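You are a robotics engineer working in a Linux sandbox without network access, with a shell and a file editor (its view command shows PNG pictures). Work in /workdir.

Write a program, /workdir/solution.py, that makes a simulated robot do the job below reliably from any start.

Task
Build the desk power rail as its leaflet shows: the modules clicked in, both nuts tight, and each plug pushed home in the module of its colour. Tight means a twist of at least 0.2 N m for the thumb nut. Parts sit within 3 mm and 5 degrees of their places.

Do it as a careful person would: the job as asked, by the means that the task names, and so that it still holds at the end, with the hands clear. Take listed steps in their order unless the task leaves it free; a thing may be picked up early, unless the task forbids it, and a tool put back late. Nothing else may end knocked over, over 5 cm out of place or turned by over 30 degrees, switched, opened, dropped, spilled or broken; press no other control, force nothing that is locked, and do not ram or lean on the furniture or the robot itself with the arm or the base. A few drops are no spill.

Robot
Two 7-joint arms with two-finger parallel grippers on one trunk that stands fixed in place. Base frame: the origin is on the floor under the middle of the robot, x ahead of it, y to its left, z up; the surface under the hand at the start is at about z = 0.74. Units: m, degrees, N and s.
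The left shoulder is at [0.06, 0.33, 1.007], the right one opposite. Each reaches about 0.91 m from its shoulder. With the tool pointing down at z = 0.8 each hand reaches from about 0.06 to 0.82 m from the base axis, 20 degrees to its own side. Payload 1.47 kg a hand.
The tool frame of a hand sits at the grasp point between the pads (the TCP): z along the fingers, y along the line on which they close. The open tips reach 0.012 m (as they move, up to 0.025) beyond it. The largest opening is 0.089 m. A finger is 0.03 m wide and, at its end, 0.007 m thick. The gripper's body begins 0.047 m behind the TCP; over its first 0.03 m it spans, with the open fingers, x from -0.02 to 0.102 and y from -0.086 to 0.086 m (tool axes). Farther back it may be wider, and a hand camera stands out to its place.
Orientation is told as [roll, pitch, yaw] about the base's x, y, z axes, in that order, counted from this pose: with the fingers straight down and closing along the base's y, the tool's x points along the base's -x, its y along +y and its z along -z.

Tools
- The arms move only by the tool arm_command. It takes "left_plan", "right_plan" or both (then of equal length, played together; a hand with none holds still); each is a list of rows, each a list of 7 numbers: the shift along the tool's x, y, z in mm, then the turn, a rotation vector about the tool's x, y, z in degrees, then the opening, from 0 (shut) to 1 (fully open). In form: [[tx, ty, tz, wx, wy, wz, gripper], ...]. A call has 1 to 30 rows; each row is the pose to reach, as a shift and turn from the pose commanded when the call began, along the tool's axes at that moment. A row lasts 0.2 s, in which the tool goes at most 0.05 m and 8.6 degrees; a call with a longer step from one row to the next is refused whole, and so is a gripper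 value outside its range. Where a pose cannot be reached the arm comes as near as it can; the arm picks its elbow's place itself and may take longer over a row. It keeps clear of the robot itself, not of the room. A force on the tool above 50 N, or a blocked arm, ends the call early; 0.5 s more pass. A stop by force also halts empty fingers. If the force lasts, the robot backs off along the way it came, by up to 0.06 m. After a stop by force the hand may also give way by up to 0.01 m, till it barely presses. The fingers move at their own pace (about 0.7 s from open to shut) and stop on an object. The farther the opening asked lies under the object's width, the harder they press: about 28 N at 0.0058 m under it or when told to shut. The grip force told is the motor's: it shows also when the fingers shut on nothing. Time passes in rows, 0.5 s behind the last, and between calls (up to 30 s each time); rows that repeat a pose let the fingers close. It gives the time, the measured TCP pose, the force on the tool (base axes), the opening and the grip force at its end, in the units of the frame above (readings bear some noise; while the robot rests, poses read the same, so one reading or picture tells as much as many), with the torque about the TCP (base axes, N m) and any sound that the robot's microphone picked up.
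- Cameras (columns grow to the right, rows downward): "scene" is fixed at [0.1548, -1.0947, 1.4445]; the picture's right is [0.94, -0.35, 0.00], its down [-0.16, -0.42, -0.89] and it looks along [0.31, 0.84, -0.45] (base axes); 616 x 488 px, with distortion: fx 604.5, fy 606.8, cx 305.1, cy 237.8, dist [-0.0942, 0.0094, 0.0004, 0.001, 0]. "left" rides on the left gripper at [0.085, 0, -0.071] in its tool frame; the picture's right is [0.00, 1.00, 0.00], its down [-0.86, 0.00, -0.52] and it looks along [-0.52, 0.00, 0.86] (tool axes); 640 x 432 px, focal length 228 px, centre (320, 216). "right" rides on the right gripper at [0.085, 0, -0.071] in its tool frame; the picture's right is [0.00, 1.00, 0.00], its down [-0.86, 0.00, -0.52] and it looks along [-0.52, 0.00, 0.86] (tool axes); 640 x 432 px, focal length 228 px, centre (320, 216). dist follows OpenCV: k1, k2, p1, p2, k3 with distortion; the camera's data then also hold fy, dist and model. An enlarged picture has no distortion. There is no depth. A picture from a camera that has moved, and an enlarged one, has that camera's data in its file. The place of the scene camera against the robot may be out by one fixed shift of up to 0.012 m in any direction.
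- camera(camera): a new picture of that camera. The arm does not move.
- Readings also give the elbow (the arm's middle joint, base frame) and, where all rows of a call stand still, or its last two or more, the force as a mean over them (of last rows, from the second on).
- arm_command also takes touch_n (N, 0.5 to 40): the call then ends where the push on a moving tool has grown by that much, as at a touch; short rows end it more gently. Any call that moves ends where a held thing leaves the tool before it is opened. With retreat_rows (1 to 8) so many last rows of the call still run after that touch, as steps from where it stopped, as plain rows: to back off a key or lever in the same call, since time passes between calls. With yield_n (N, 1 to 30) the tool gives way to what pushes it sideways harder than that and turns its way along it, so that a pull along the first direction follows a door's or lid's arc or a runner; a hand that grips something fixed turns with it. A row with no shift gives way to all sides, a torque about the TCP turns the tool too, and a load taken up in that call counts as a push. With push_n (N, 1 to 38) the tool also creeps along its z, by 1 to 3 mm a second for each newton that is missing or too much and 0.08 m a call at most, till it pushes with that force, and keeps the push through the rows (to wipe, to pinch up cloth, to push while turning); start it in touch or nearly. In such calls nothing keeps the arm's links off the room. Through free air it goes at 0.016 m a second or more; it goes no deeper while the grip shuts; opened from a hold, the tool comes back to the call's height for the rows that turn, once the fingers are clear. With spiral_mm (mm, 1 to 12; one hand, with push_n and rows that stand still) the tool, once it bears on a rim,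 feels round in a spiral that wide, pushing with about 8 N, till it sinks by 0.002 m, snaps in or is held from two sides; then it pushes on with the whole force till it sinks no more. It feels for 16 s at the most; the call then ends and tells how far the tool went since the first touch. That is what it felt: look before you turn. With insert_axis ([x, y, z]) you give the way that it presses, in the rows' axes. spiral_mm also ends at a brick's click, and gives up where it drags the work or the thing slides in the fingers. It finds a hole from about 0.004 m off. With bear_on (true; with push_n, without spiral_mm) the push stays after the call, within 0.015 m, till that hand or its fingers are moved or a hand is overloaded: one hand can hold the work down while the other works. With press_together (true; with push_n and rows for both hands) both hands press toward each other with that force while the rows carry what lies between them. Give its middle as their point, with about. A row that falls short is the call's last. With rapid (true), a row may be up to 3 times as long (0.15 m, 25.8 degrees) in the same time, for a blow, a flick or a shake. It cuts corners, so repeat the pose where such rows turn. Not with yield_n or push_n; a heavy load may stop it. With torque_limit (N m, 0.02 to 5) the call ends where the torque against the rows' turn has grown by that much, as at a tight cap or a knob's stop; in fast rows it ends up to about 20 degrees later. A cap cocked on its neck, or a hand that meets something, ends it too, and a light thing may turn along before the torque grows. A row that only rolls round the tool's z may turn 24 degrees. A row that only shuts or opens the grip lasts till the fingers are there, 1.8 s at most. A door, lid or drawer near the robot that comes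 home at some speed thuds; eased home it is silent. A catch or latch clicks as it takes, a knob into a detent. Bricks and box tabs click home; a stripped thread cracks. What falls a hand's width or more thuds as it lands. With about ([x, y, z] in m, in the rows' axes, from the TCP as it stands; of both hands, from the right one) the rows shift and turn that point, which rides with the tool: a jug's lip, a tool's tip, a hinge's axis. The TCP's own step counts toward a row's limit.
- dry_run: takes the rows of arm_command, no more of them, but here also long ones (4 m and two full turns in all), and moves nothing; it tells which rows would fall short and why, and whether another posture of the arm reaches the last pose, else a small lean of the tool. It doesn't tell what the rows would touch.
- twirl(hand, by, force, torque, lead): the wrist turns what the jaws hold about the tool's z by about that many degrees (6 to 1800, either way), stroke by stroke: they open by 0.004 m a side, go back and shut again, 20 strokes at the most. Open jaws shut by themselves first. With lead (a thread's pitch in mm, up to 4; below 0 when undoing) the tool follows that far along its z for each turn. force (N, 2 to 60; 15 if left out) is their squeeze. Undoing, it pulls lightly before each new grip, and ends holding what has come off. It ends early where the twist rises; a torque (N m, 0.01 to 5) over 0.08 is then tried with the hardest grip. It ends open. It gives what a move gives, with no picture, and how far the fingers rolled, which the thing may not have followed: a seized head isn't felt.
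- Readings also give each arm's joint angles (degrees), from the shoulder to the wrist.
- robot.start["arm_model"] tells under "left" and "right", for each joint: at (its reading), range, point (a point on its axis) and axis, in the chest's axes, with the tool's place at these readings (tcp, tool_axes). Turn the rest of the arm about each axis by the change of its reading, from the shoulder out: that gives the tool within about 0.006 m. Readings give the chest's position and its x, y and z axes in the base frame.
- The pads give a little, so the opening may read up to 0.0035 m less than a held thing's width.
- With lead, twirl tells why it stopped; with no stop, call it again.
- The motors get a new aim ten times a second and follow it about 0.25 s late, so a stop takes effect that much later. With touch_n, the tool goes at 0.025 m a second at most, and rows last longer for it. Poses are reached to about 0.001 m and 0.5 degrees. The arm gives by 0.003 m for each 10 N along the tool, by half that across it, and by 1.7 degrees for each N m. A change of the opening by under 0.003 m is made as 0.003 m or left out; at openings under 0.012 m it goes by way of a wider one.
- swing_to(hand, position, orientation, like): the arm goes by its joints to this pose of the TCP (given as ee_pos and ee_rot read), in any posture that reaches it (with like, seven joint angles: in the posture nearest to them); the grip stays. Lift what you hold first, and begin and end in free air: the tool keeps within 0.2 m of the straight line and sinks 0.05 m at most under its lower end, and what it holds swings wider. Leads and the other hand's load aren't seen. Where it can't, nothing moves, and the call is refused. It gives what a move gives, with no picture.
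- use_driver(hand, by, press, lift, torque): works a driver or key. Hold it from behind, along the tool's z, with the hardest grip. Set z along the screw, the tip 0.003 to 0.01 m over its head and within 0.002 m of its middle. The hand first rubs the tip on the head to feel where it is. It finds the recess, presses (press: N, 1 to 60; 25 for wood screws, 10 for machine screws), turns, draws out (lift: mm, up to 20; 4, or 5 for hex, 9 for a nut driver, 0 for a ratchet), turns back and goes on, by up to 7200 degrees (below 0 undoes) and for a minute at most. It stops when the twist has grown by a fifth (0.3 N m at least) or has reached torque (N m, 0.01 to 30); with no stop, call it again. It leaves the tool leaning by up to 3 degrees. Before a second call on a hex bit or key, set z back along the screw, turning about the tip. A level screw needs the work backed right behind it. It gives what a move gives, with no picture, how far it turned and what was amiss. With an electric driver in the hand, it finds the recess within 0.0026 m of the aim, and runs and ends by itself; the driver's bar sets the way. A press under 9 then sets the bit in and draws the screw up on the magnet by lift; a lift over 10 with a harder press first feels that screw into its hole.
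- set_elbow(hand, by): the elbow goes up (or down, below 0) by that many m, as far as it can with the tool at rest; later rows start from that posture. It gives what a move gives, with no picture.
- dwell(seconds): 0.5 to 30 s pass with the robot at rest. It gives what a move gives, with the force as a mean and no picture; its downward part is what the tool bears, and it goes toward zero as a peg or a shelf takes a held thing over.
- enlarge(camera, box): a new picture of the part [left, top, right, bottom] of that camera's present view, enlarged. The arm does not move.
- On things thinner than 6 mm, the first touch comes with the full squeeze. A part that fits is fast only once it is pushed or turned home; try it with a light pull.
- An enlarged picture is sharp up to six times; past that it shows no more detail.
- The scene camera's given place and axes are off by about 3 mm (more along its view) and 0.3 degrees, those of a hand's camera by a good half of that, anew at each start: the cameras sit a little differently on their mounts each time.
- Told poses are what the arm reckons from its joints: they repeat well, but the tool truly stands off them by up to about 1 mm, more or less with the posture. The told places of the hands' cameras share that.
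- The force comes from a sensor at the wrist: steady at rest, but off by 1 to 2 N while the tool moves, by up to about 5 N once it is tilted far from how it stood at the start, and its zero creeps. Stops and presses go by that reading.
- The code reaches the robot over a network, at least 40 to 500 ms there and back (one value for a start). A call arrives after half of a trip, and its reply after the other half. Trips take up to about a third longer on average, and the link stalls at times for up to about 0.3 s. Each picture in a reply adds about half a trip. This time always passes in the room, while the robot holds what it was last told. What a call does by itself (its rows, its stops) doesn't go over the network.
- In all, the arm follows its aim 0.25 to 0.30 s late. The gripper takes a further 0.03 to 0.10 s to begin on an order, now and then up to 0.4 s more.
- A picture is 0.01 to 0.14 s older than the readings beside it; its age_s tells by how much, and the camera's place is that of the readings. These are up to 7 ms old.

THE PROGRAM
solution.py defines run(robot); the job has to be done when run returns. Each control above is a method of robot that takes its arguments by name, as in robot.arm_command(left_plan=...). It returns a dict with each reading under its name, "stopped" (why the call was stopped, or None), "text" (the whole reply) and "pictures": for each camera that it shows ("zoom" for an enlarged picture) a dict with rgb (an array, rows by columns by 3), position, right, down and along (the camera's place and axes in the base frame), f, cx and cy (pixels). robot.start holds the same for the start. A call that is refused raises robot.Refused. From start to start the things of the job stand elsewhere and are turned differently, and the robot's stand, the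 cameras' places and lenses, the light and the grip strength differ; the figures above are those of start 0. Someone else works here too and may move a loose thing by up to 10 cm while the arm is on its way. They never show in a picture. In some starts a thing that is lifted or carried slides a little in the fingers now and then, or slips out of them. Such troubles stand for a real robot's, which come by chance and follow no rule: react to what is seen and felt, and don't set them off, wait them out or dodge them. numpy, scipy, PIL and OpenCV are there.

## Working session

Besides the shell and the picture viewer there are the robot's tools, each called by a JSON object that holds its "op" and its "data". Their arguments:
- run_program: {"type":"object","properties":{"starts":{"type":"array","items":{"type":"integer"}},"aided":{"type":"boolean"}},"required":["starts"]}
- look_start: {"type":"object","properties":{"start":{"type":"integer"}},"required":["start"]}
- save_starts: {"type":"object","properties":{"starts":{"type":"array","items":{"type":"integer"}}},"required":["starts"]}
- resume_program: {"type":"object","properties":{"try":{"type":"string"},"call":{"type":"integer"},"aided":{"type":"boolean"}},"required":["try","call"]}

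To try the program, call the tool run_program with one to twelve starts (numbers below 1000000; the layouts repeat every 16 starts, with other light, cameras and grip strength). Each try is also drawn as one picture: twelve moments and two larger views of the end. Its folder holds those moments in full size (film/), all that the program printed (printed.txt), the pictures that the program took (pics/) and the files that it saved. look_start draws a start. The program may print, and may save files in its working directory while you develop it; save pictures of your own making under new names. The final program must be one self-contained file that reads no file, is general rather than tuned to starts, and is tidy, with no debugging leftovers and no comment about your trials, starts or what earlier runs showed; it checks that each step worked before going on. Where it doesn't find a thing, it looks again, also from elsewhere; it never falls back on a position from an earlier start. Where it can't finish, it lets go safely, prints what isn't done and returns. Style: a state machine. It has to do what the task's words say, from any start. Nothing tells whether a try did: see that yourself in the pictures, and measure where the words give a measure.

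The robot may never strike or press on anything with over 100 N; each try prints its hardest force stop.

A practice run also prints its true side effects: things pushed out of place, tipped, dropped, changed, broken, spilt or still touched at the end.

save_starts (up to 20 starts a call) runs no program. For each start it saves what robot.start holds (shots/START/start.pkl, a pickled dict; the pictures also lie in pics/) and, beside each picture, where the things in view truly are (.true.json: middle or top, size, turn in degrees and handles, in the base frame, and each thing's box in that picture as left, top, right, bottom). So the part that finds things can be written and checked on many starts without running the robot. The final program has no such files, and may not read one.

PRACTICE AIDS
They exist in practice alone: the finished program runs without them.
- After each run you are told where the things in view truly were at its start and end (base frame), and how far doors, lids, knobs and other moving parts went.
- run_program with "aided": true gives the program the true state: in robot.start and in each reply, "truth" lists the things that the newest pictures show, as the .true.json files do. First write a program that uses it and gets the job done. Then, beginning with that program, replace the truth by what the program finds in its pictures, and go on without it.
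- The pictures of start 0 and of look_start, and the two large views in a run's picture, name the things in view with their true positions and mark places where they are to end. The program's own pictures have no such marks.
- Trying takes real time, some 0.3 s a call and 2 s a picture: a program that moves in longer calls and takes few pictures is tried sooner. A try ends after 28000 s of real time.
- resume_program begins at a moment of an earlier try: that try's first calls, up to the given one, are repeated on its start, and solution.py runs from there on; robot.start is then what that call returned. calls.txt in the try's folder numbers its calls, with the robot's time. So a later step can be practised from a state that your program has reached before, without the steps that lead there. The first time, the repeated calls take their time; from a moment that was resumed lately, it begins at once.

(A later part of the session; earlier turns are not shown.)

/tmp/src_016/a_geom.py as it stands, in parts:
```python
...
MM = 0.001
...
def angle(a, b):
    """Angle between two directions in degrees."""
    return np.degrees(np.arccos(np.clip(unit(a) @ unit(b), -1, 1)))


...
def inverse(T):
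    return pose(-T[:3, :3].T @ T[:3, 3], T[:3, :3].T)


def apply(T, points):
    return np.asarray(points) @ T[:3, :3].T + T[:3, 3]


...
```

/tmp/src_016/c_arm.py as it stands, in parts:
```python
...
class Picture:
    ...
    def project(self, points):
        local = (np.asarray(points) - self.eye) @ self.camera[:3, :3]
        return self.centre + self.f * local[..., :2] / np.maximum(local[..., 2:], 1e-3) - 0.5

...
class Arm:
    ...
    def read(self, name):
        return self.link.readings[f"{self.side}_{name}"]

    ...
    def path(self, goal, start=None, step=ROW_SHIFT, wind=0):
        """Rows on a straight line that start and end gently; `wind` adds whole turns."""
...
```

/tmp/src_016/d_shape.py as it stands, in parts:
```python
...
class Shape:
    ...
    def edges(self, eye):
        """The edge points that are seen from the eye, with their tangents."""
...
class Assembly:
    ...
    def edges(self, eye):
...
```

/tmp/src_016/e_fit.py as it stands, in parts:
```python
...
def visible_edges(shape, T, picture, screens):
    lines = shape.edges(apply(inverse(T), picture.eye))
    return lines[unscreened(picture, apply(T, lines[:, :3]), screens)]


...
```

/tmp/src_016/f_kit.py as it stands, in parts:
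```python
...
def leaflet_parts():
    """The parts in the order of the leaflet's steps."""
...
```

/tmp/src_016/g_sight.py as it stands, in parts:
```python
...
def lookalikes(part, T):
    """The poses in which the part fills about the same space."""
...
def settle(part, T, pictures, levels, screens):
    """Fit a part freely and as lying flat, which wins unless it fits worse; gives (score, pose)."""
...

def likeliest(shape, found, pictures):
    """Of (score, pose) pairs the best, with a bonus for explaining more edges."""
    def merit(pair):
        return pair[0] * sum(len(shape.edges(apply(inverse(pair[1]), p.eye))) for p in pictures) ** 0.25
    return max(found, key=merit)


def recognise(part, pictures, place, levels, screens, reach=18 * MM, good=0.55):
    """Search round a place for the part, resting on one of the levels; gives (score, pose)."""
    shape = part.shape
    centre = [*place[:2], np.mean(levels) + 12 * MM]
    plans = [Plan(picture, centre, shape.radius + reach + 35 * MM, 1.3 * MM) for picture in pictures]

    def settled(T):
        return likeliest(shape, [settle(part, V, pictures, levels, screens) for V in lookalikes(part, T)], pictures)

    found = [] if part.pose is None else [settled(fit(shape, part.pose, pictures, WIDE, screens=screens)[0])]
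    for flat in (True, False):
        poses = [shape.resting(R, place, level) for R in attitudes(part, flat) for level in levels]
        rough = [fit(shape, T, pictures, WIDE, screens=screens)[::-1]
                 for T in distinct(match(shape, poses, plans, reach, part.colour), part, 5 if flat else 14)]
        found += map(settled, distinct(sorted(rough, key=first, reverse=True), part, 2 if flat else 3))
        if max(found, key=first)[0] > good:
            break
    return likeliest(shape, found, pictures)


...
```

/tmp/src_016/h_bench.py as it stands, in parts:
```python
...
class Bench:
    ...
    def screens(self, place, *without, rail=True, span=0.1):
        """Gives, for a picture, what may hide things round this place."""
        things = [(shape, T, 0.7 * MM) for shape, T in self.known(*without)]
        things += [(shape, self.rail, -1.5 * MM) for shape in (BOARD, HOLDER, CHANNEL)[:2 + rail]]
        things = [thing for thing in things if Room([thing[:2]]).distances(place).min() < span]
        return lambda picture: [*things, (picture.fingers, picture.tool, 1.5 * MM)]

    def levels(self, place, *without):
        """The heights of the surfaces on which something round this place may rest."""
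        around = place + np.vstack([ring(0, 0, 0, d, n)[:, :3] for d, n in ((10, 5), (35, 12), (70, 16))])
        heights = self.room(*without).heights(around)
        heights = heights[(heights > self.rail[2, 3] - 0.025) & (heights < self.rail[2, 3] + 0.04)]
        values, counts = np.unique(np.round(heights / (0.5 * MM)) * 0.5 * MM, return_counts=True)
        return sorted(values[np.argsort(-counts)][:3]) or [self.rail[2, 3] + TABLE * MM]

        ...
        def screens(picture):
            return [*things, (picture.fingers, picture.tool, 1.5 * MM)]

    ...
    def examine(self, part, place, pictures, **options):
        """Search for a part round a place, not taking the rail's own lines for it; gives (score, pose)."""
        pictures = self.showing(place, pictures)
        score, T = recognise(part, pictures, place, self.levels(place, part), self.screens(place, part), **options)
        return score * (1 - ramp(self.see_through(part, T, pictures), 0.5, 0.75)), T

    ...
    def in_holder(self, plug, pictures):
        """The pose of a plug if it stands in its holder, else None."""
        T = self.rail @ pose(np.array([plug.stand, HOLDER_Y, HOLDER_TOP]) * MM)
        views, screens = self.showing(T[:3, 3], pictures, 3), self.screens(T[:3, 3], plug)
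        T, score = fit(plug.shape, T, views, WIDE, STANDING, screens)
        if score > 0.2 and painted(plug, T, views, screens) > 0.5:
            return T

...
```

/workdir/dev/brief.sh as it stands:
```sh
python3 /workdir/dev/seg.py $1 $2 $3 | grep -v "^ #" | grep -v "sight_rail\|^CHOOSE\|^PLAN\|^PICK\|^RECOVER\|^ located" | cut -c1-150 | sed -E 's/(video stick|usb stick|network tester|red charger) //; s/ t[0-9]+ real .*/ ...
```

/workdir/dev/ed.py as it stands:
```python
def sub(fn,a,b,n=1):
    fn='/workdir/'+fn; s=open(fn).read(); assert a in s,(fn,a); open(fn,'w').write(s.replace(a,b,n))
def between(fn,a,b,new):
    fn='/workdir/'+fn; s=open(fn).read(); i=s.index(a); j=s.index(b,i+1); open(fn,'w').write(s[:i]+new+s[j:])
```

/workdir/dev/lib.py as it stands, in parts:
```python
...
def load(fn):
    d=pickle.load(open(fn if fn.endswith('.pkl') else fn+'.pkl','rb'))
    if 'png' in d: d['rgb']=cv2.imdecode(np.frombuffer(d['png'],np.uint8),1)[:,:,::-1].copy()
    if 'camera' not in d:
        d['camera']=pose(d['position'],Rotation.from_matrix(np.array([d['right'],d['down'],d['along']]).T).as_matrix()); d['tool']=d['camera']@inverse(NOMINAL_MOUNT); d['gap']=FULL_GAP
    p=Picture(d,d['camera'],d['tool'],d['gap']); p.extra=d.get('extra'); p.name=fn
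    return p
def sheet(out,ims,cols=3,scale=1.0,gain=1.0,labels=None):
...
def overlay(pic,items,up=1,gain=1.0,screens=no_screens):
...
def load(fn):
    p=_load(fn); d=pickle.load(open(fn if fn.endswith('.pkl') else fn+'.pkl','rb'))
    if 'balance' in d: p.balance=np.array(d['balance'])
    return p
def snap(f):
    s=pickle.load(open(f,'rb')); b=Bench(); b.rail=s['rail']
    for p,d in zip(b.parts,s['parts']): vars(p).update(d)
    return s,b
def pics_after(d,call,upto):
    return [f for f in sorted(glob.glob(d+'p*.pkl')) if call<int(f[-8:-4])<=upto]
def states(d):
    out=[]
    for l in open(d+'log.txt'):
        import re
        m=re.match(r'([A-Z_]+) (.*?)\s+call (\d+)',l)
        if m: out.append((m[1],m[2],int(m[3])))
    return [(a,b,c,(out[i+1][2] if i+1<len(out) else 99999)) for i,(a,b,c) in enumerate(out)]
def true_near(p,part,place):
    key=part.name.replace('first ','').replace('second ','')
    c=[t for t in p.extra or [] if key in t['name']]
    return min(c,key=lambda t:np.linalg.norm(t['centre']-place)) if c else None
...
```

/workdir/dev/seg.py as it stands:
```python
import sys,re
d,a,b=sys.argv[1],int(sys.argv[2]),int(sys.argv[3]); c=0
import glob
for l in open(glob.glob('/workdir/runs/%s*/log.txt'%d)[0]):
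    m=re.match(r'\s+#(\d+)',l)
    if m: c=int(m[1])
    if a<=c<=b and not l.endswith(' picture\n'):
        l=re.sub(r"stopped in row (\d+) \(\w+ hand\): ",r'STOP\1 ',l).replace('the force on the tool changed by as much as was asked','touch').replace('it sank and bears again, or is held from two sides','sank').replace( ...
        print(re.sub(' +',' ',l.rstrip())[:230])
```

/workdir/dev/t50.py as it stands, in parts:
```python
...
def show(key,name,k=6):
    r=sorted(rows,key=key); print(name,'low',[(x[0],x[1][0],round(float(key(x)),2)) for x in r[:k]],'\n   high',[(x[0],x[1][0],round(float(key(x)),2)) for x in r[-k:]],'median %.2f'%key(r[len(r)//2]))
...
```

```bash
cd /workdir && cat dev/show.py; cat src/d_shape.py | sed -n 1,150p; python3 dev/show.py 020_start48 884 912 946
```

```text
exec(open('/workdir/dev/lib.py').read())
d=glob.glob('/workdir/runs/%s*/'%sys.argv[1])[0]
ns=[int(a) for a in sys.argv[2:] if a.isdigit()]
names=[a for a in sys.argv[2:] if not a.isdigit()]
fs=sorted(glob.glob(d+'p*.pkl'))
pics=[]
for n in ns:
    f=min(fs,key=lambda f:abs(int(f[-8:-4])-n)); p=load(f); pics.append(p)
    for t in p.extra or []:
        if any(a in t['name'] for a in names): print(f[-9:-4],t)
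sheet('show',[p.rgb for p in pics],cols=min(len(pics),2 if len(pics)<=4 else 3),scale=1.0 if len(pics)<=4 else 0.7,labels=[p.name[-9:-4] for p in pics])


# ------------------------------------------------------------------ shapes

def box(x, y, z):
    """Limits in mm; a single number is a width about the middle."""
    return np.array([(-v / 2, v / 2) if np.isscalar(v) else v for v in (x, y, z)], float).T * MM


def stroke(a, b, spacing):
    """Points along a segment, with their tangents."""
    a, b = np.asarray(a, float), np.asarray(b, float)
    n = max(2, round(np.linalg.norm(b - a) / spacing))
    return np.hstack([a + np.outer((np.arange(n) + 0.5) / n, b - a), np.tile(unit(b - a), (n, 1))])


def ring(x, y, z, diameter, n=16):
    """Points of a level circle (mm), with their tangents."""
    t = (np.arange(n) + 0.5) * 2 * np.pi / n
    out = np.column_stack([np.cos(t), np.sin(t), 0 * t])
    return np.hstack([(np.array([x, y, z]) + out * diameter / 2) * MM, np.cross(Z, out)])


def frame(x, y, z, spacing=2 * MM):
    """Points of a level rectangle (mm), with their tangents."""
    (x0, y0, _), (x1, y1, _) = box(x, y, 0)
    corners = [(x0, y0, z * MM), (x1, y0, z * MM), (x1, y1, z * MM), (x0, y1, z * MM)]
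    return np.vstack([stroke(corners[i - 1], corners[i], spacing) for i in range(4)])


def box_edges(limits, spacing):
    parts = []
    for axis in range(3):
        others = [i for i in range(3) if i != axis]
        for sides in itertools.product((0, 1), repeat=2):
            ends = limits.copy()
            ends[:, others] = limits[sides, others]
            parts.append(stroke(*ends, spacing))
    return np.vstack(parts)


def lengthwise(half, y, z, spacing=4 * MM):
    """The two lines along x at plus and minus y (mm)."""
    return np.vstack([stroke(np.array([-half, s * y, z]) * MM, np.array([half, s * y, z]) * MM, spacing) for s in (-1, 1)])


def crosswise(places, half, z, spacing=2.5 * MM):
    """Lines along y at these x (mm)."""
    return np.vstack([stroke(np.array([x, -half, z]) * MM, np.array([x, half, z]) * MM, spacing) for x in places])


def corners(limits):
    return np.array(list(itertools.product(*np.transpose(limits))))


class Shape:
    """Boxes and upright cylinders, with the edges by which they are recognised.

    `marks` are further edges on level faces; a `bare` shape has no others on its boxes. With `rounding`
    the first box has round edges, of which only the silhouette shows.
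    """

    def __init__(self, boxes=(), drums=(), marks=(), bare=False, rounding=0.0, spacing=2.5 * MM):
        self.boxes = np.reshape(boxes, (-1, 2, 3))
        self.drums = np.reshape(drums, (-1, 2, 3))
        self.solids = np.concatenate([self.boxes, self.drums])
        self.bounds = np.array([self.solids[:, 0].min(axis=0), self.solids[:, 1].max(axis=0)])
        self.middle = self.bounds.mean(axis=0)
        self.radius = np.linalg.norm(self.bounds[1] - self.middle)
        self.rounding, self.spacing, self.sketches = rounding, spacing, {}
        rims = [ring(*d.mean(axis=0)[:2] / MM, z / MM, (d[1, 0] - d[0, 0]) / MM, 24) for d in self.drums for z in d[:, 2]]
        self.hull = np.vstack([corners(b) for b in self.boxes] + [r[:, :3] for r in rims])
        self.marks, lines = np.vstack([np.zeros((0, 6)), *marks]), [np.zeros((0, 6))]
        if rounding:
            self.core = box_edges(self.boxes[0] + [[rounding], [-rounding]], spacing / 2)
            self.solids[0] += [[0.3 * rounding], [-0.3 * rounding]]
        if not bare:
            lines += [box_edges(b, spacing / 3 if rounding else spacing) for b in self.boxes[bool(rounding):]] + rims
        self.lines = np.vstack(lines)

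    def hides(self, eye, points, grow=-0.05 * MM):
        """Which points a solid hides from the eye (all in the shape's frame)."""
        way = (eye - points)[:, None] + 1e-12
        low, high = self.solids[:, 0] - grow, self.solids[:, 1] + grow
        a, b = (low - points[:, None]) / way, (high - points[:, None]) / way
        enter, leave = np.minimum(a, b).max(axis=2), np.maximum(a, b).min(axis=2)
        for i in range(len(self.boxes), len(self.solids)):
            off, flat = points[:, :2] - self.solids[i].mean(axis=0)[:2], way[:, 0, :2]
            nearest = -(off * flat).sum(axis=1) / (flat ** 2).sum(axis=1)
            room = ((high[i, 0] - low[i, 0]) / 2) ** 2 - ((off + nearest[:, None] * flat) ** 2).sum(axis=1)
            half = np.sqrt(np.maximum(room, 0) / (flat ** 2).sum(axis=1))
            enter[:, i], leave[:, i] = np.maximum(enter[:, i], nearest - half), np.minimum(leave[:, i], nearest + half)
        return (np.maximum(enter, 0) < np.minimum(leave, 1)).any(axis=1)

    def edges(self, eye):
        """The edge points that are seen from the eye, with their tangents."""
        lines = [self.lines, self.marks[np.abs(unit(eye - self.marks[:, :3])[:, 2]) > 0.2]]
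        for low, high in self.drums:
            middle, r = (low + high) / 2, (high[0] - low[0]) / 2
            toward = (eye - middle) * [1, 1, 0] + [1e-9, 0, 0]
            cos = r / max(np.linalg.norm(toward), r)
            for side in (-1, 1):
                at = middle + r * (cos * unit(toward) + side * np.sqrt(1 - cos ** 2) * np.cross(Z, unit(toward)))
                lines.append(stroke([*at[:2], low[2]], [*at[:2], high[2]], self.spacing))
        lines = np.vstack(lines)
        lines = lines[~self.hides(eye, lines[:, :3])]
        if self.rounding:
            points, tangents = self.core[:, :3], self.core[:, 3:]
            outward = np.sign(points - self.boxes[0].mean(axis=0)) * (1 - np.abs(tangents))
            normals = unit(np.cross(tangents, eye - points) + 1e-12)
            normals *= np.sign((normals * outward).sum(axis=1, keepdims=True))
            silhouette = np.hstack([points + normals * self.rounding, tangents])
            lines = np.vstack([lines, silhouette[(normals * outward > -1e-6).all(axis=1)]])
        return lines

    def sketch(self, eye):
        """A thinned set of the edges, kept for each rough direction of view."""
        key = tuple(np.round(6 * unit(eye - self.middle)))
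        if key not in self.sketches:
            self.sketches[key] = self.edges(self.middle + (0.22 + 2 * self.radius) * unit(key))[::2]
        return self.sketches[key]

    def lowest(self, T):
        return apply(T, self.hull)[:, 2].min()

    def resting(self, R, place, level):
        """The pose with this rotation whose middle is over the place and foot at the level."""
        return pose([*(place[:2] - (R @ self.middle)[:2]), level - (self.hull @ R[2]).min()], R)


class Assembly:
    """(Shape, pose) pairs that are fixed to one another, fitted as one by their edges round a point."""

    def __init__(self, members, middle, reach):
        self.members, self.middle, self.reach = members, middle, reach

    def edges(self, eye):
        found = []
        for k, (shape, T) in enumerate(self.members):
            lines = shape.edges(apply(inverse(T), eye))
            lines = np.hstack([apply(T, lines[:, :3]), lines[:, 3:] @ T[:3, :3].T])
            lines = lines[np.linalg.norm(lines[:, :3] - self.middle, axis=1) < self.reach]
            for other, S in self.members[:k] + self.members[k + 1:]:
                back = inverse(S)
                lines = lines[~other.hides(apply(back, eye), apply(back, lines[:, :3]), -0.3 * MM)]
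            found.append(lines)
        return np.vstack(found)
```

```bash
cd /workdir && python3 dev/show.py 020_start48 888 890 899 948
```

```text
(no output)
```

View /workdir/view/show.png

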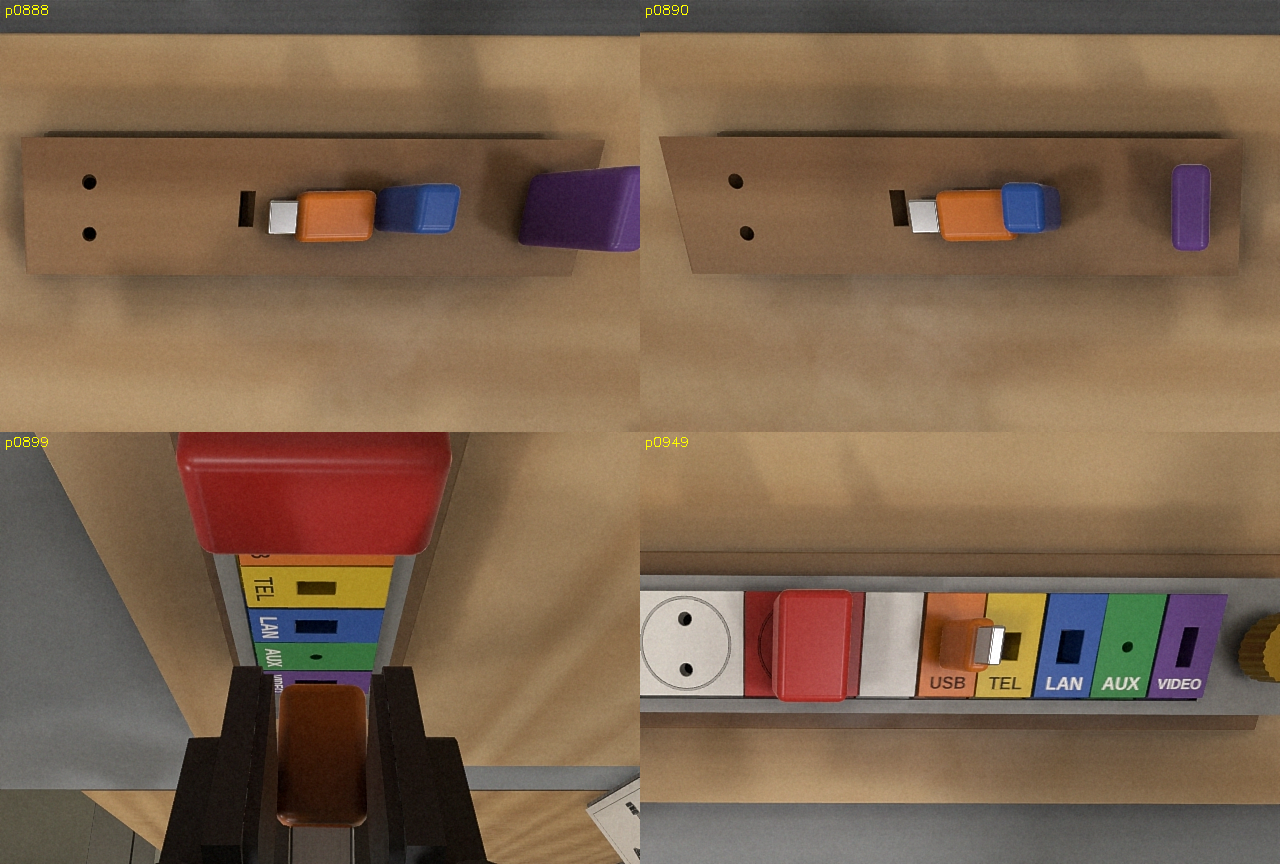

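```bash
cd /workdir && sh dev/brief.sh 020_start60 800 1000 | cut -c1-420; echo ------; sh dev/brief.sh 020_start50 840 1080 | cut -c1-420
```

```text
 puh 0.70 moved [0.1 0.6 0. ] | !!SETBACK ALIGN INJECTED DROP |
SURVEY 810 | examine 0.45 [577.6 2.4 769.9] tilt 95 | examine 0.19 [516.1 -46.8 804. ] tilt 10 | examine 0.10 [544. -45.2 799.5] tilt 8 | examine 0.00 [553.8 77.9 777.3] tilt 92 | survey [('usb stick',[578,2,770]),('network te',[711,200,786]),('video stic',[711,145,793])] |
LOCATE 828 | examine 0.50 [577.4 2.2 769.4] tilt 101 | move left transfer w9 lean 11>0 to [375.1 -36.3 748.3] | puh 0.72 moved [-0.8 0.5 -0.1] |SET_DOWN 839 | held_pose 0.75 [ 0. -0.1 0. ] r[-0. -0. 0.] |
LOCATE 844 | examine 0.56 [384.3 -36.4 748.3] tilt 90 | move right transfer w9 lean 0>0 to [375.1 -36.3 748.3] | puh 0.64 moved [ 0.1 -0. -0. ] |SET_DOWN 855 | held_pose 0.81 [-0.1 -0.1 -0.1] r[-0. -0. 0.] |
LOCATE 860 | examine 0.58 [384.2 -36.8 748.7] tilt 90 | move right transfer w9 lean 0>0 to [375.1 -36.3 748.3] | puh 0.63 moved [0.4 0. 0. ] |SET_DOWN 871 | held_pose 0.78 [ 0.1 -0. 0.1] r[-0. -0. 0.] |
LOCATE 876 | examine 0.56 [380.7 -36.3 748.4] tilt 90 | move right transfer w9 lean 0>0 to [375.1 -36.3 748.3] | puh 0.59 moved [ 0.1 -0. 0. ] |SET_DOWN 887 | held_pose 0.56 [ 0.1 -0. 0.1] r[-0. -0. 0.] |
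LOCATE 892 | examine 0.60 [383.9 -35.9 748.7] tilt 90 | move right transfer w9 lean 0>0 to [375.1 -36.3 748.3] | puh 0.67 moved [ 0.3 -0.1 0. ] |SET_DOWN 903 | held_pose 0.69 [ 0.1 -0. 0.1] r[-0. -0. 0.] |
LOCATE 908 | examine 0.57 [383.7 -36.2 748.2] tilt 90 | move right transfer w9 lean 0>0 to [375.1 -36.3 748.3] | puh 0.62 moved [ 0.1 -0.1 0. ] |SET_DOWN 919 | held_pose 0.83 [-0.1 -0.1 -0.1] r[-0. -0. 0.] |
LOCATE 924 | examine 0.58 [384. -36.7 748.6] tilt 90 | move right transfer w9 lean 0>0 to [375.1 -36.3 748.3] | puh 0.67 moved [-0.2 0.1 0. ] |SET_DOWN 936 | held_pose 0.65 [ 0.1 -0. 0. ] r[-0. 0. 0.] |
LOCATE 941 | examine 0.60 [383.8 -35.9 748.8] tilt 90 | move right transfer w9 lean 0>0 to [375.1 -36.3 748.3] | puh 0.68 moved [-0.3 -0.2 -0. ] |SET_DOWN 954 | held_pose 0.72 [0.3 0. 0.1] r[ 0. -0. 0.] |
LOCATE 959 | examine 0.59 [383.1 -36.4 748.3] tilt 90 | move right transfer w9 lean 0>0 to [375.1 -36.3 748.3] | puh 0.64 moved [-0.2 0.3 0. ] |SET_DOWN 976 | held_pose 0.80 [ 0.1 -0.1 0.1] r[-0. -0. 0.] |
LOCATE 981 | examine 0.58 [384.3 -35.9 748.4] tilt 90 | move right transfer w9 lean 0>0 to [375.1 -36.3 748.3] | puh 0.61 moved [-1.1 0.1 -0. ] |SET_DOWN 995 | held_pose 0.69 [ 0.1 -0.1 0.1] r[-0. 0. 0.] |
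LOCATE 1000 |
------
 examine 0.57 [605.1 -96.8 764. ] tilt 90 | examine 0.23 [543.5 -90.8 802. ] tilt 169 | examine 0.24 [541.8 -90.8 800. ] tilt 164 | examine 0.36 [542.6 -93.6 792.8] tilt 8 | survey [('network te',[605,-97,764]),('video stic',[709,146,793])] |
LOCATE 854 | examine 0.55 [605.4 -96.3 764.5] tilt 90 | move right transfer w15 lean 0>0 to [390.8 -81. 746.1] | puh 0.62 moved [0.5 0.4 0.1] |SET_DOWN 865 | held_pose 0.77 [-0.3 0. -0.5] r[ 0. -0. 0.] |
LOCATE 870 | examine 0.59 [382.9 -85.6 746.2] tilt 90 | move right transfer w15 lean 0>0 to [390.8 -81. 746.1] | puh 0.61 moved [0.1 0.2 0.1] |SET_DOWN 881 | held_pose 0.84 [-0.1 0. -0.2] r[0. 0. 0.] |
LOCATE 886 | examine 0.58 [383.5 -84.9 746.3] tilt 90 | move right transfer w15 lean 0>0 to [390.8 -81. 746.1] | puh 0.54 moved [-0.2 -0. 0.1] |SET_DOWN 906 | held_pose 0.62 [ 0.2 -0. -0.1] r[ 0. -0. -0.] |
LOCATE 911 | examine 0.57 [383.6 -85.4 746.1] tilt 90 | move right transfer w15 lean 0>0 to [390.8 -81. 746.1] | puh 0.52 moved [0.3 0.9 0. ] |SET_DOWN 922 | held_pose 0.62 [-0.3 -0. -0.5] r[ 0. -0. -0.] |
LOCATE 927 | examine 0.58 [383.2 -84.9 746.5] tilt 90 | move right transfer w15 lean 0>0 to [390.8 -81. 746.1] | puh 0.55 moved [-0.2 -0. 0.1] |SET_DOWN 947 | held_pose 0.59 [ 0.2 0. -0.1] r[ 0. -0. -0.] |
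LOCATE 952 | examine 0.56 [383.5 -84.8 746.3] tilt 90 | move right transfer w15 lean 0>0 to [390.8 -81. 746.1] | puh 0.56 moved [0. 0.3 0. ] |SET_DOWN 963 | held_pose 0.68 [-0.1 -0. -0.4] r[ 0. -0. -0.] |
LOCATE 968 | examine 0.58 [383.6 -85.2 746.2] tilt 90 | move right transfer w15 lean 0>0 to [390.8 -81. 746.1] | puh 0.56 moved [0.1 0.1 0. ] |SET_DOWN 988 | held_pose 0.72 [-0. -0. -0.3] r[ 0. -0. -0.] |
LOCATE 993 | examine 0.57 [383.6 -85. 746.5] tilt 90 | move right transfer w15 lean 0>0 to [390.8 -81. 746.1] | puh 0.54 moved [-0.1 0.3 0.1] |SET_DOWN 1004 | held_pose 0.62 [ 0.2 -0. -0.1] r[ 0. -0. -0.] |
LOCATE 1009 | examine 0.55 [383.5 -85.6 746.6] tilt 90 | move left final w15 lean 40>50 to [528.4 -88.9 790.5] | puh 0.78 moved [1. 0.6 0.2] |ALIGN 1030 | held_pose 0.75 [ 1.1 0. -1. ] r[ 0. -0.3 -0. ] | held_pose 1.13 [ 0. 0. -0.] r[ 0. -0. -0.] |INSERT 1035 | h 21.3 | h 13.5 | h 7.9 | h 6.8 | h 6.2 |
VERIFY 1046 | offset_from_seat [-0.5 0.2 1.1] r[ 0.8 -0.5 0.1] |
LOCATE 1051 | move left final w26 lean 0>0 to [ 528.4 -134.9 790.5] | puh 0.74 moved [-0.1 -0.1 -0.2] |ALIGN 1066 | held_pose 0.82 [-0.3 0. 0.3] r[-0. -0.2 0. ] | held_pose 0.95 [-0.2 -0. 0.2] r[ 0. -0.1 -0. ] |INSERT 1071 | h 20.9 | h 6.9 | h 5.6 |
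```

```bash
cd /workdir && cat > dev/t60.py <<'E'
exec(open('/workdir/dev/lib.py').read())
n=0;m=0
for d in sorted(glob.glob('/workdir/runs/0[12]*_*/')):
    fs=sorted(glob.glob(d+'s*.pkl'))
    if not fs: continue
    try: s=pickle.load(open(fs[-1],'rb'))
    except Exception as e: continue
    for p,q in zip(leaflet_parts(),s['parts']):
        if p.kind in('module','plug') and q.get('placed') and 'fast' in q:
            n+=1
            if not q['fast']: print(d,p.name); m+=1
print(n,m)
E
python3 dev/t60.py
```

```text
/workdir/runs/012_start32/ network module
/workdir/runs/012_start37/ video module
/workdir/runs/020_start48/ usb stick
368 3
```

```bash
cd /workdir && sh dev/brief.sh 020_start53 620 700 | cut -c1-420; echo ------; sh dev/brief.sh 020_start61 560 640 | cut -c1-420; python3 dev/show.py 020_start53 646 648 652 654 && cp view/show.png view/show_a.png; python3 dev/show.py 020_start61 590 592 596 598; python3 -c "
import cv2,numpy as np
a=cv2.imread('/workdir/view/show_a.png');b=cv2.imread('/workdir/view/show.png')
cv2.imwrite('/workdir/view/show.png',cv2.resize(np.hstack([a,b]),None,fx=0.6,fy=0.6,interpolation=cv2.INTER_AREA))"
```

```text
 !!SETBACK ALIGN fascia INJECTED DROP |
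SURVEY fascia 626 | survey [('fascia',[592,117,767]),('first thum',[734,-214,765]),('second thu',[739,-166,765]),('red charge',[710,413,787]),('usb stick',[710,353,787]) |
LOCATE fascia 644 | fit locate 0.35 moved [ 0.1 -0.5 -1.8] 1.1 deg | !!SETBACK PLAN fascia there is no room to grasp the fascia |
LOCATE fascia 655 | fit locate 0.35 moved [-0.2 0.4 0.4] 0.3 deg | !!SETBACK PLAN fascia there is no room to grasp the fascia |
LOCATE fascia 666 | fit locate 0.33 moved [-0. -0. -0.3] 0.2 deg | !!SETBACK PLAN fascia there is no room to grasp the fascia |
LOCATE fascia 677 | fit locate 0.30 moved [-0.1 0.4 0.1] 0.8 deg | !!SETBACK PLAN fascia there is no room to grasp the fascia |
LOCATE fascia 688 | fit locate 0.29 moved [-0.2 0. 1.1] 0.4 deg | !!SETBACK PLAN fascia there is no room to grasp the fascia |
LOCATE fascia 699 |
------
 puh 0.81 moved [0.5 0. 0.2] | !!SETBACK ALIGN fascia INJECTED DROP |
SURVEY fascia 570 | survey [('fascia',[550,-46,764]),('first thum',[662,-418,765]),('second thu',[758,-195,765]),('red charge',[711,265,787]),('usb stick',[711,205,786]) |
LOCATE fascia 589 | fit locate 0.40 moved [ 0.6 -0.7 -1.7] 5.4 deg | !!SETBACK PLAN fascia there is no room to grasp the fascia |
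LOCATE fascia 599 | fit locate 0.43 moved [-0.5 -0.3 -3.6] 4.6 deg | !!SETBACK PLAN fascia there is no room to grasp the fascia |
LOCATE fascia 610 | fit locate 0.50 moved [-1.2 -0.5 2.1] 1.7 deg | !!SETBACK PLAN fascia there is no room to grasp the fascia |
LOCATE fascia 621 | fit locate 0.54 moved [-0.2 0.5 1.6] 2.8 deg | !!SETBACK PLAN fascia there is no room to grasp the fascia |
LOCATE fascia 632 |
```

View /workdir/view/show.png

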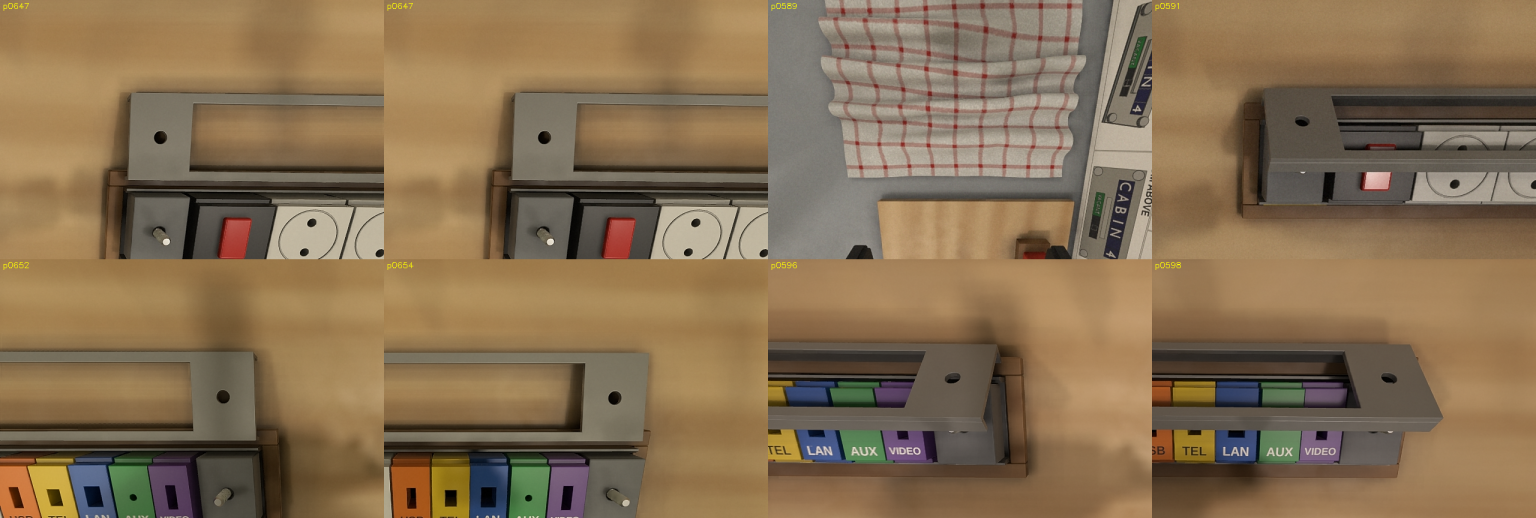

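```bash
cd /workdir && rm -rf /tmp/src_020 && cp -r src /tmp/src_020 && cat > /tmp/e1.py <<'E'
exec(open('/workdir/dev/ed.py').read())
# 1 visible edges
sub('src/g_sight.py','''def likeliest(shape, found, pictures):
    """Of (score, pose) pairs the best, with a bonus for explaining more edges."""
    def merit(pair):
        return pair[0] * sum(len(shape.edges(apply(inverse(pair[1]), p.eye))) for p in pictures) ** 0.25
    return max(found, key=merit)


''','')
sub('src/g_sight.py','''    def settled(T):
        return likeliest(shape, [settle(part, V, pictures, levels, screens) for V in lookalikes(part, T)], pictures)
''','''    def merit(pair):
        """A pose's score, with a bonus for explaining more edges."""
        return pair[0] * sum(len(visible_edges(shape, pair[1], picture, screens)) for picture in pictures) ** 0.25

    def settled(T):
        return max((settle(part, V, pictures, levels, screens) for V in lookalikes(part, T)), key=merit)
''')
sub('src/g_sight.py','    return likeliest(shape, found, pictures)','    return max(found, key=merit)')
E
python3 /tmp/e1.py; grep -n likeliest src/*.py dev/wrap.py
cat > dev/t61.py <<'E'
# pin end of lying plugs: merit of the two ends
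exec(open('/workdir/dev/lib.py').read())
for d in sorted(glob.glob('/workdir/runs/%s_*/'%sys.argv[1])):
    seen=set()
    for st,name,a,e in states(d):
        if st!='LOCATE' or not os.path.exists(d+'s%04d_LOCATE.pkl'%a): continue
        s,b=snap(d+'s%04d_LOCATE.pkl'%a); part=b.parts[s['part']]
        if part.kind!='plug' or part.pose is None: continue
        fs=pics_after(d,a,e); pics=[load(f) for f in fs]
        key=(name,tuple(np.round(part.middle/0.02)))
        if key in seen or len(pics)<2 or b.in_holder(part,pics) is not None: continue
        seen.add(key); place=part.middle
        sc,T=b.examine(part,place,pics); scr=b.screens(place,part); lv=b.levels(place,part)
        t=true_near(pics[0],part,place)
        o=[]
        for V in lookalikes(part,T):
            s2,V=settle(part,V,pics,lv,scr); n=sum(len(visible_edges(part.shape,V,p,scr)) for p in pics); o.append('%.2f*%d=%.2f'%(s2,n,s2*n**.25))
        print(d[14:-1],a,name,'%.2f'%sc,'tilt %.0f'%angle(T[:3,2],Z),None if t is None else (((apply(T,part.shape.middle)-t['centre'])/MM).round(1),t['tilt']),o,flush=True)
E
export OMP_NUM_THREADS=1 OPENBLAS_NUM_THREADS=1; python3 dev/t61.py 020 & python3 dev/t61.py '01[1-9]' > /tmp/o2; wait; cat /tmp/o2
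```

```text
020_start48 884 usb stick 0.61 tilt 90 None ['0.61*139=2.11', '0.53*246=2.10']
020_start48 1016 video stick 0.55 tilt 0 None ['0.55*241=2.15', '0.33*368=1.43']
020_start49 752 usb stick 0.25 tilt 167 None ['0.00*196=0.00', '0.00*54=0.00']
020_start49 783 usb stick 0.53 tilt 90 None ['0.53*293=2.18', '0.26*290=1.09']
020_start49 799 usb stick 0.34 tilt 90 None ['0.34*286=1.38', '0.22*286=0.91']
020_start50 854 network tester 0.55 tilt 90 None ['0.55*345=2.39', '0.35*343=1.49', '0.38*339=1.65', '0.26*321=1.10']
020_start50 870 network tester 0.59 tilt 90 None ['0.59*344=2.54', '0.22*328=0.94', '0.40*339=1.73', '0.18*340=0.76']
020_start57 757 usb stick 0.26 tilt 11 None ['0.26*124=0.86', '0.09*312=0.38']
020_start57 787 usb stick 0.54 tilt 57 None ['0.54*224=2.10', '0.31*310=1.31']
020_start60 828 usb stick 0.50 tilt 101 None ['0.50*310=2.12', '0.33*248=1.29']
020_start60 844 usb stick 0.56 tilt 90 None ['0.56*312=2.35', '0.34*289=1.39']
012_start34 861 network tester 0.60 tilt 1 None ['0.60*212=2.28', '0.31*343=1.35', '0.38*217=1.44', '0.16*335=0.70']
012_start34 879 network tester 0.62 tilt 0 None ['0.62*226=2.41', '0.34*376=1.52', '0.34*220=1.32', '0.28*376=1.24']
015_start55 912 video stick 0.28 tilt 90 None ['0.32*334=1.36', '0.34*340=1.45']
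015_start58 918 video stick 0.73 tilt 0 None ['0.73*242=2.88', '0.42*368=1.86']
015_start62 885 video stick 0.48 tilt 136 None ['0.48*378=2.12', '0.43*271=1.76']
015_start62 902 video stick 0.46 tilt 90 None ['0.46*362=2.00', '0.38*343=1.63']
015_start62 972 video stick 0.51 tilt 90 None ['0.51*306=2.14', '0.41*222=1.57']
015_start62 1007 video stick 0.42 tilt 87 None ['0.42*340=1.81', '0.31*342=1.33']
015_start62 1067 video stick 0.60 tilt 90 None ['0.60*367=2.63', '0.40*334=1.72']
015_start62 1112 video stick 0.51 tilt 90 None ['0.51*342=2.18', '0.38*341=1.65']
015_start62 1289 video stick 0.48 tilt 85 None ['0.48*339=2.07', '0.32*342=1.37']
015_start62 1398 video stick 0.54 tilt 46 None ['0.53*217=2.05', '0.45*366=1.98']
```

```bash
cd /workdir && cat > dev/t62.py <<'E'
exec(open('/workdir/dev/lib.py').read())
ims=[];lab=[]
for arg in sys.argv[1:]:
    r,a=arg.split('@'); a=int(a); d='/workdir/runs/%s/'%r
    e=[x[3] for x in states(d) if x[2]==a and x[0]=='LOCATE'][0]
    s,b=snap(d+'s%04d_LOCATE.pkl'%a); part=b.parts[s['part']]
    pics=[load(f) for f in pics_after(d,a,e)]; place=part.middle
    sc,T=b.examine(part,place,pics); scr=b.screens(place,part)
    for p in pics[:2]:
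        u,v=np.round(p.project(apply(T,part.shape.middle))).astype(int); u=np.clip(u,110,530); v=np.clip(v,100,332)
        for im in (cv2.resize(p.rgb,None,fx=2,fy=2,interpolation=cv2.INTER_CUBIC),overlay(p,[(part.shape,T)],2,screens=scr)):
            ims.append(im[2*v-200:2*v+200,2*u-220:2*u+220]); lab.append(arg+' %.2f'%sc)
sheet('show',ims,cols=4,scale=0.8,labels=lab)
E
export OMP_NUM_THREADS=1 OPENBLAS_NUM_THREADS=1; python3 dev/t62.py 015_start55@912 015_start62@1398 015_start62@885
```

```text
(no output)
```

View /workdir/view/show.png

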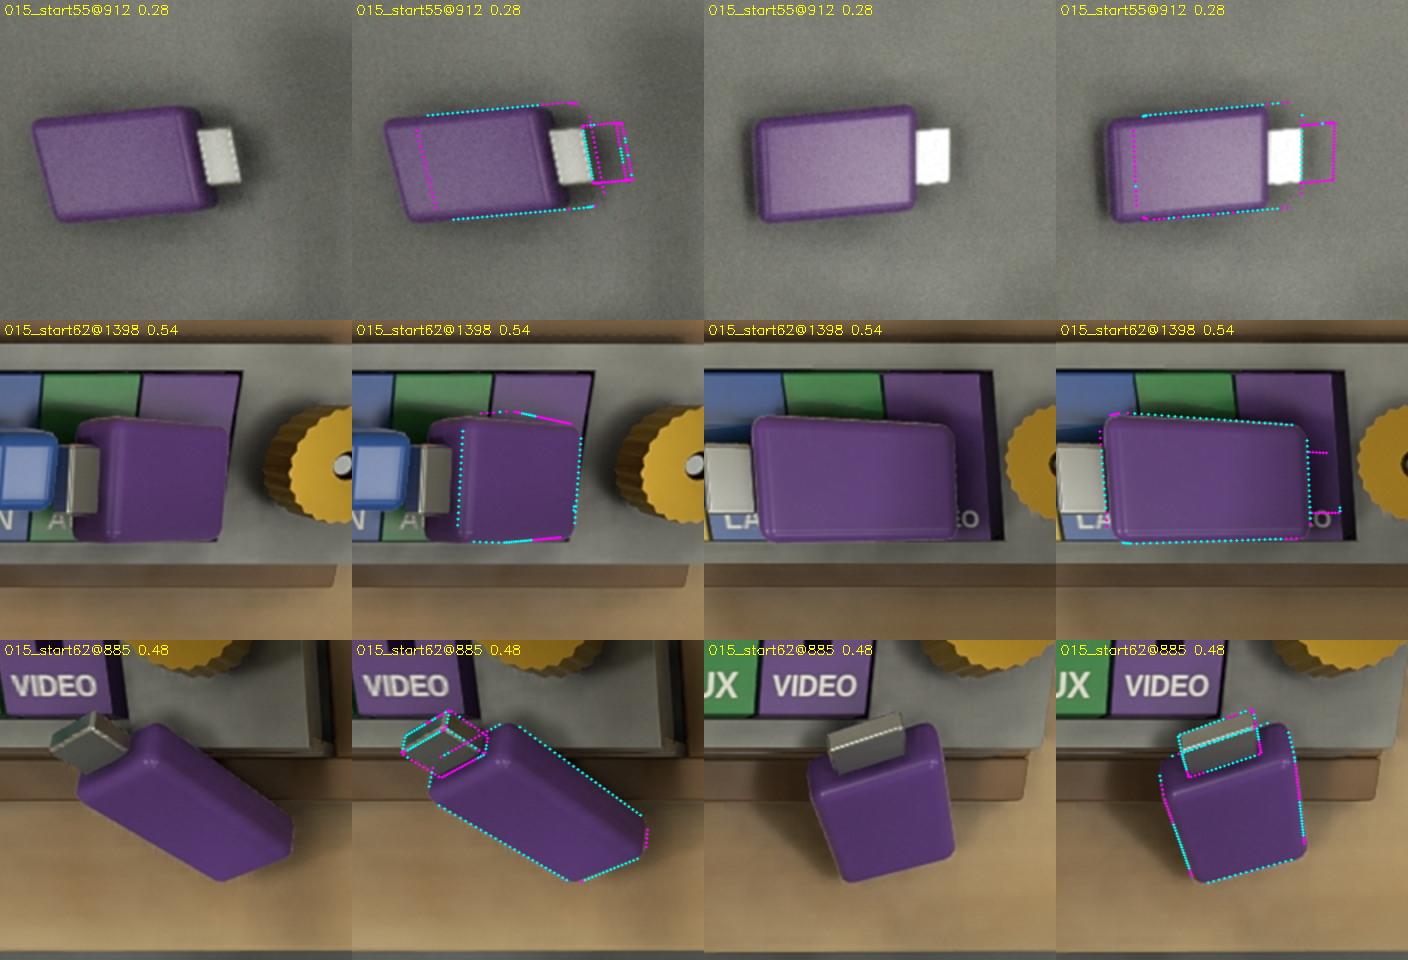

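```bash
cd /workdir && sh dev/brief.sh 015_start55 880 960 | cut -c1-500; python3 - <<'E'
exec(open('/workdir/dev/lib.py').read())
s,b=snap('/workdir/runs/015_start55/s0912_LOCATE.pkl'); print(b.parts[s['part']].middle)
E
```

```text
 held_pose 0.86 [-0.1 0. 0. ] r[-0. -0. -0.] | held_pose 1.06 [-0.1 -0. 0.1] r[ 0. -0. 0.] |INSERT 883 | h 20.9 | h 7.8 | h 7.5 | h 4.7 | h 4.4 | h 4.4 |ALIGN 891 | held_pose 0.91 [-0. 0. -0.] r[-0. 0. -0.] | held_pose 0.99 [-0. -0. 0.] r[0. 0. 0.] |INSERT 897 | h 21.4 | h 7.7 | h 7.6 | h 4.5 | h 4.4 | !!SETBACK INSERT the video stick does not go in | held_pose 0.43 [ 0. -0. 8.9] r[-0. -0.6 0. ] |SET_DOWN 907 | held_pose 0.38 [ 0.1 -0. 2.9] r[ 0. -12.1 0. ] |
LOCATE 912 | examine 0.28 [378.4 -21.3 744.3] tilt 90 | move right final w26 lean 55>35 to [529.1 -34.8 789.4] | puh 0.34 moved [-0.2 -0.1 0.1] |ALIGN 926 | held_pose 0.35 [-0. 0. -0.1] r[-0. -0. 0.] | held_pose 0.44 [-0.4 -0. -0.3] r[-0. -0. 0.] |INSERT 931 | h 21.1 | h 1.0 | h -2.6 |
VERIFY 940 | offset_from_seat [-0.2 -0. 3.8] r[ 0.9 -0.6 0.3] |PRESS 948 |
VERIFY 957 |
[ 0.3836 -0.0418  0.763 ]
```

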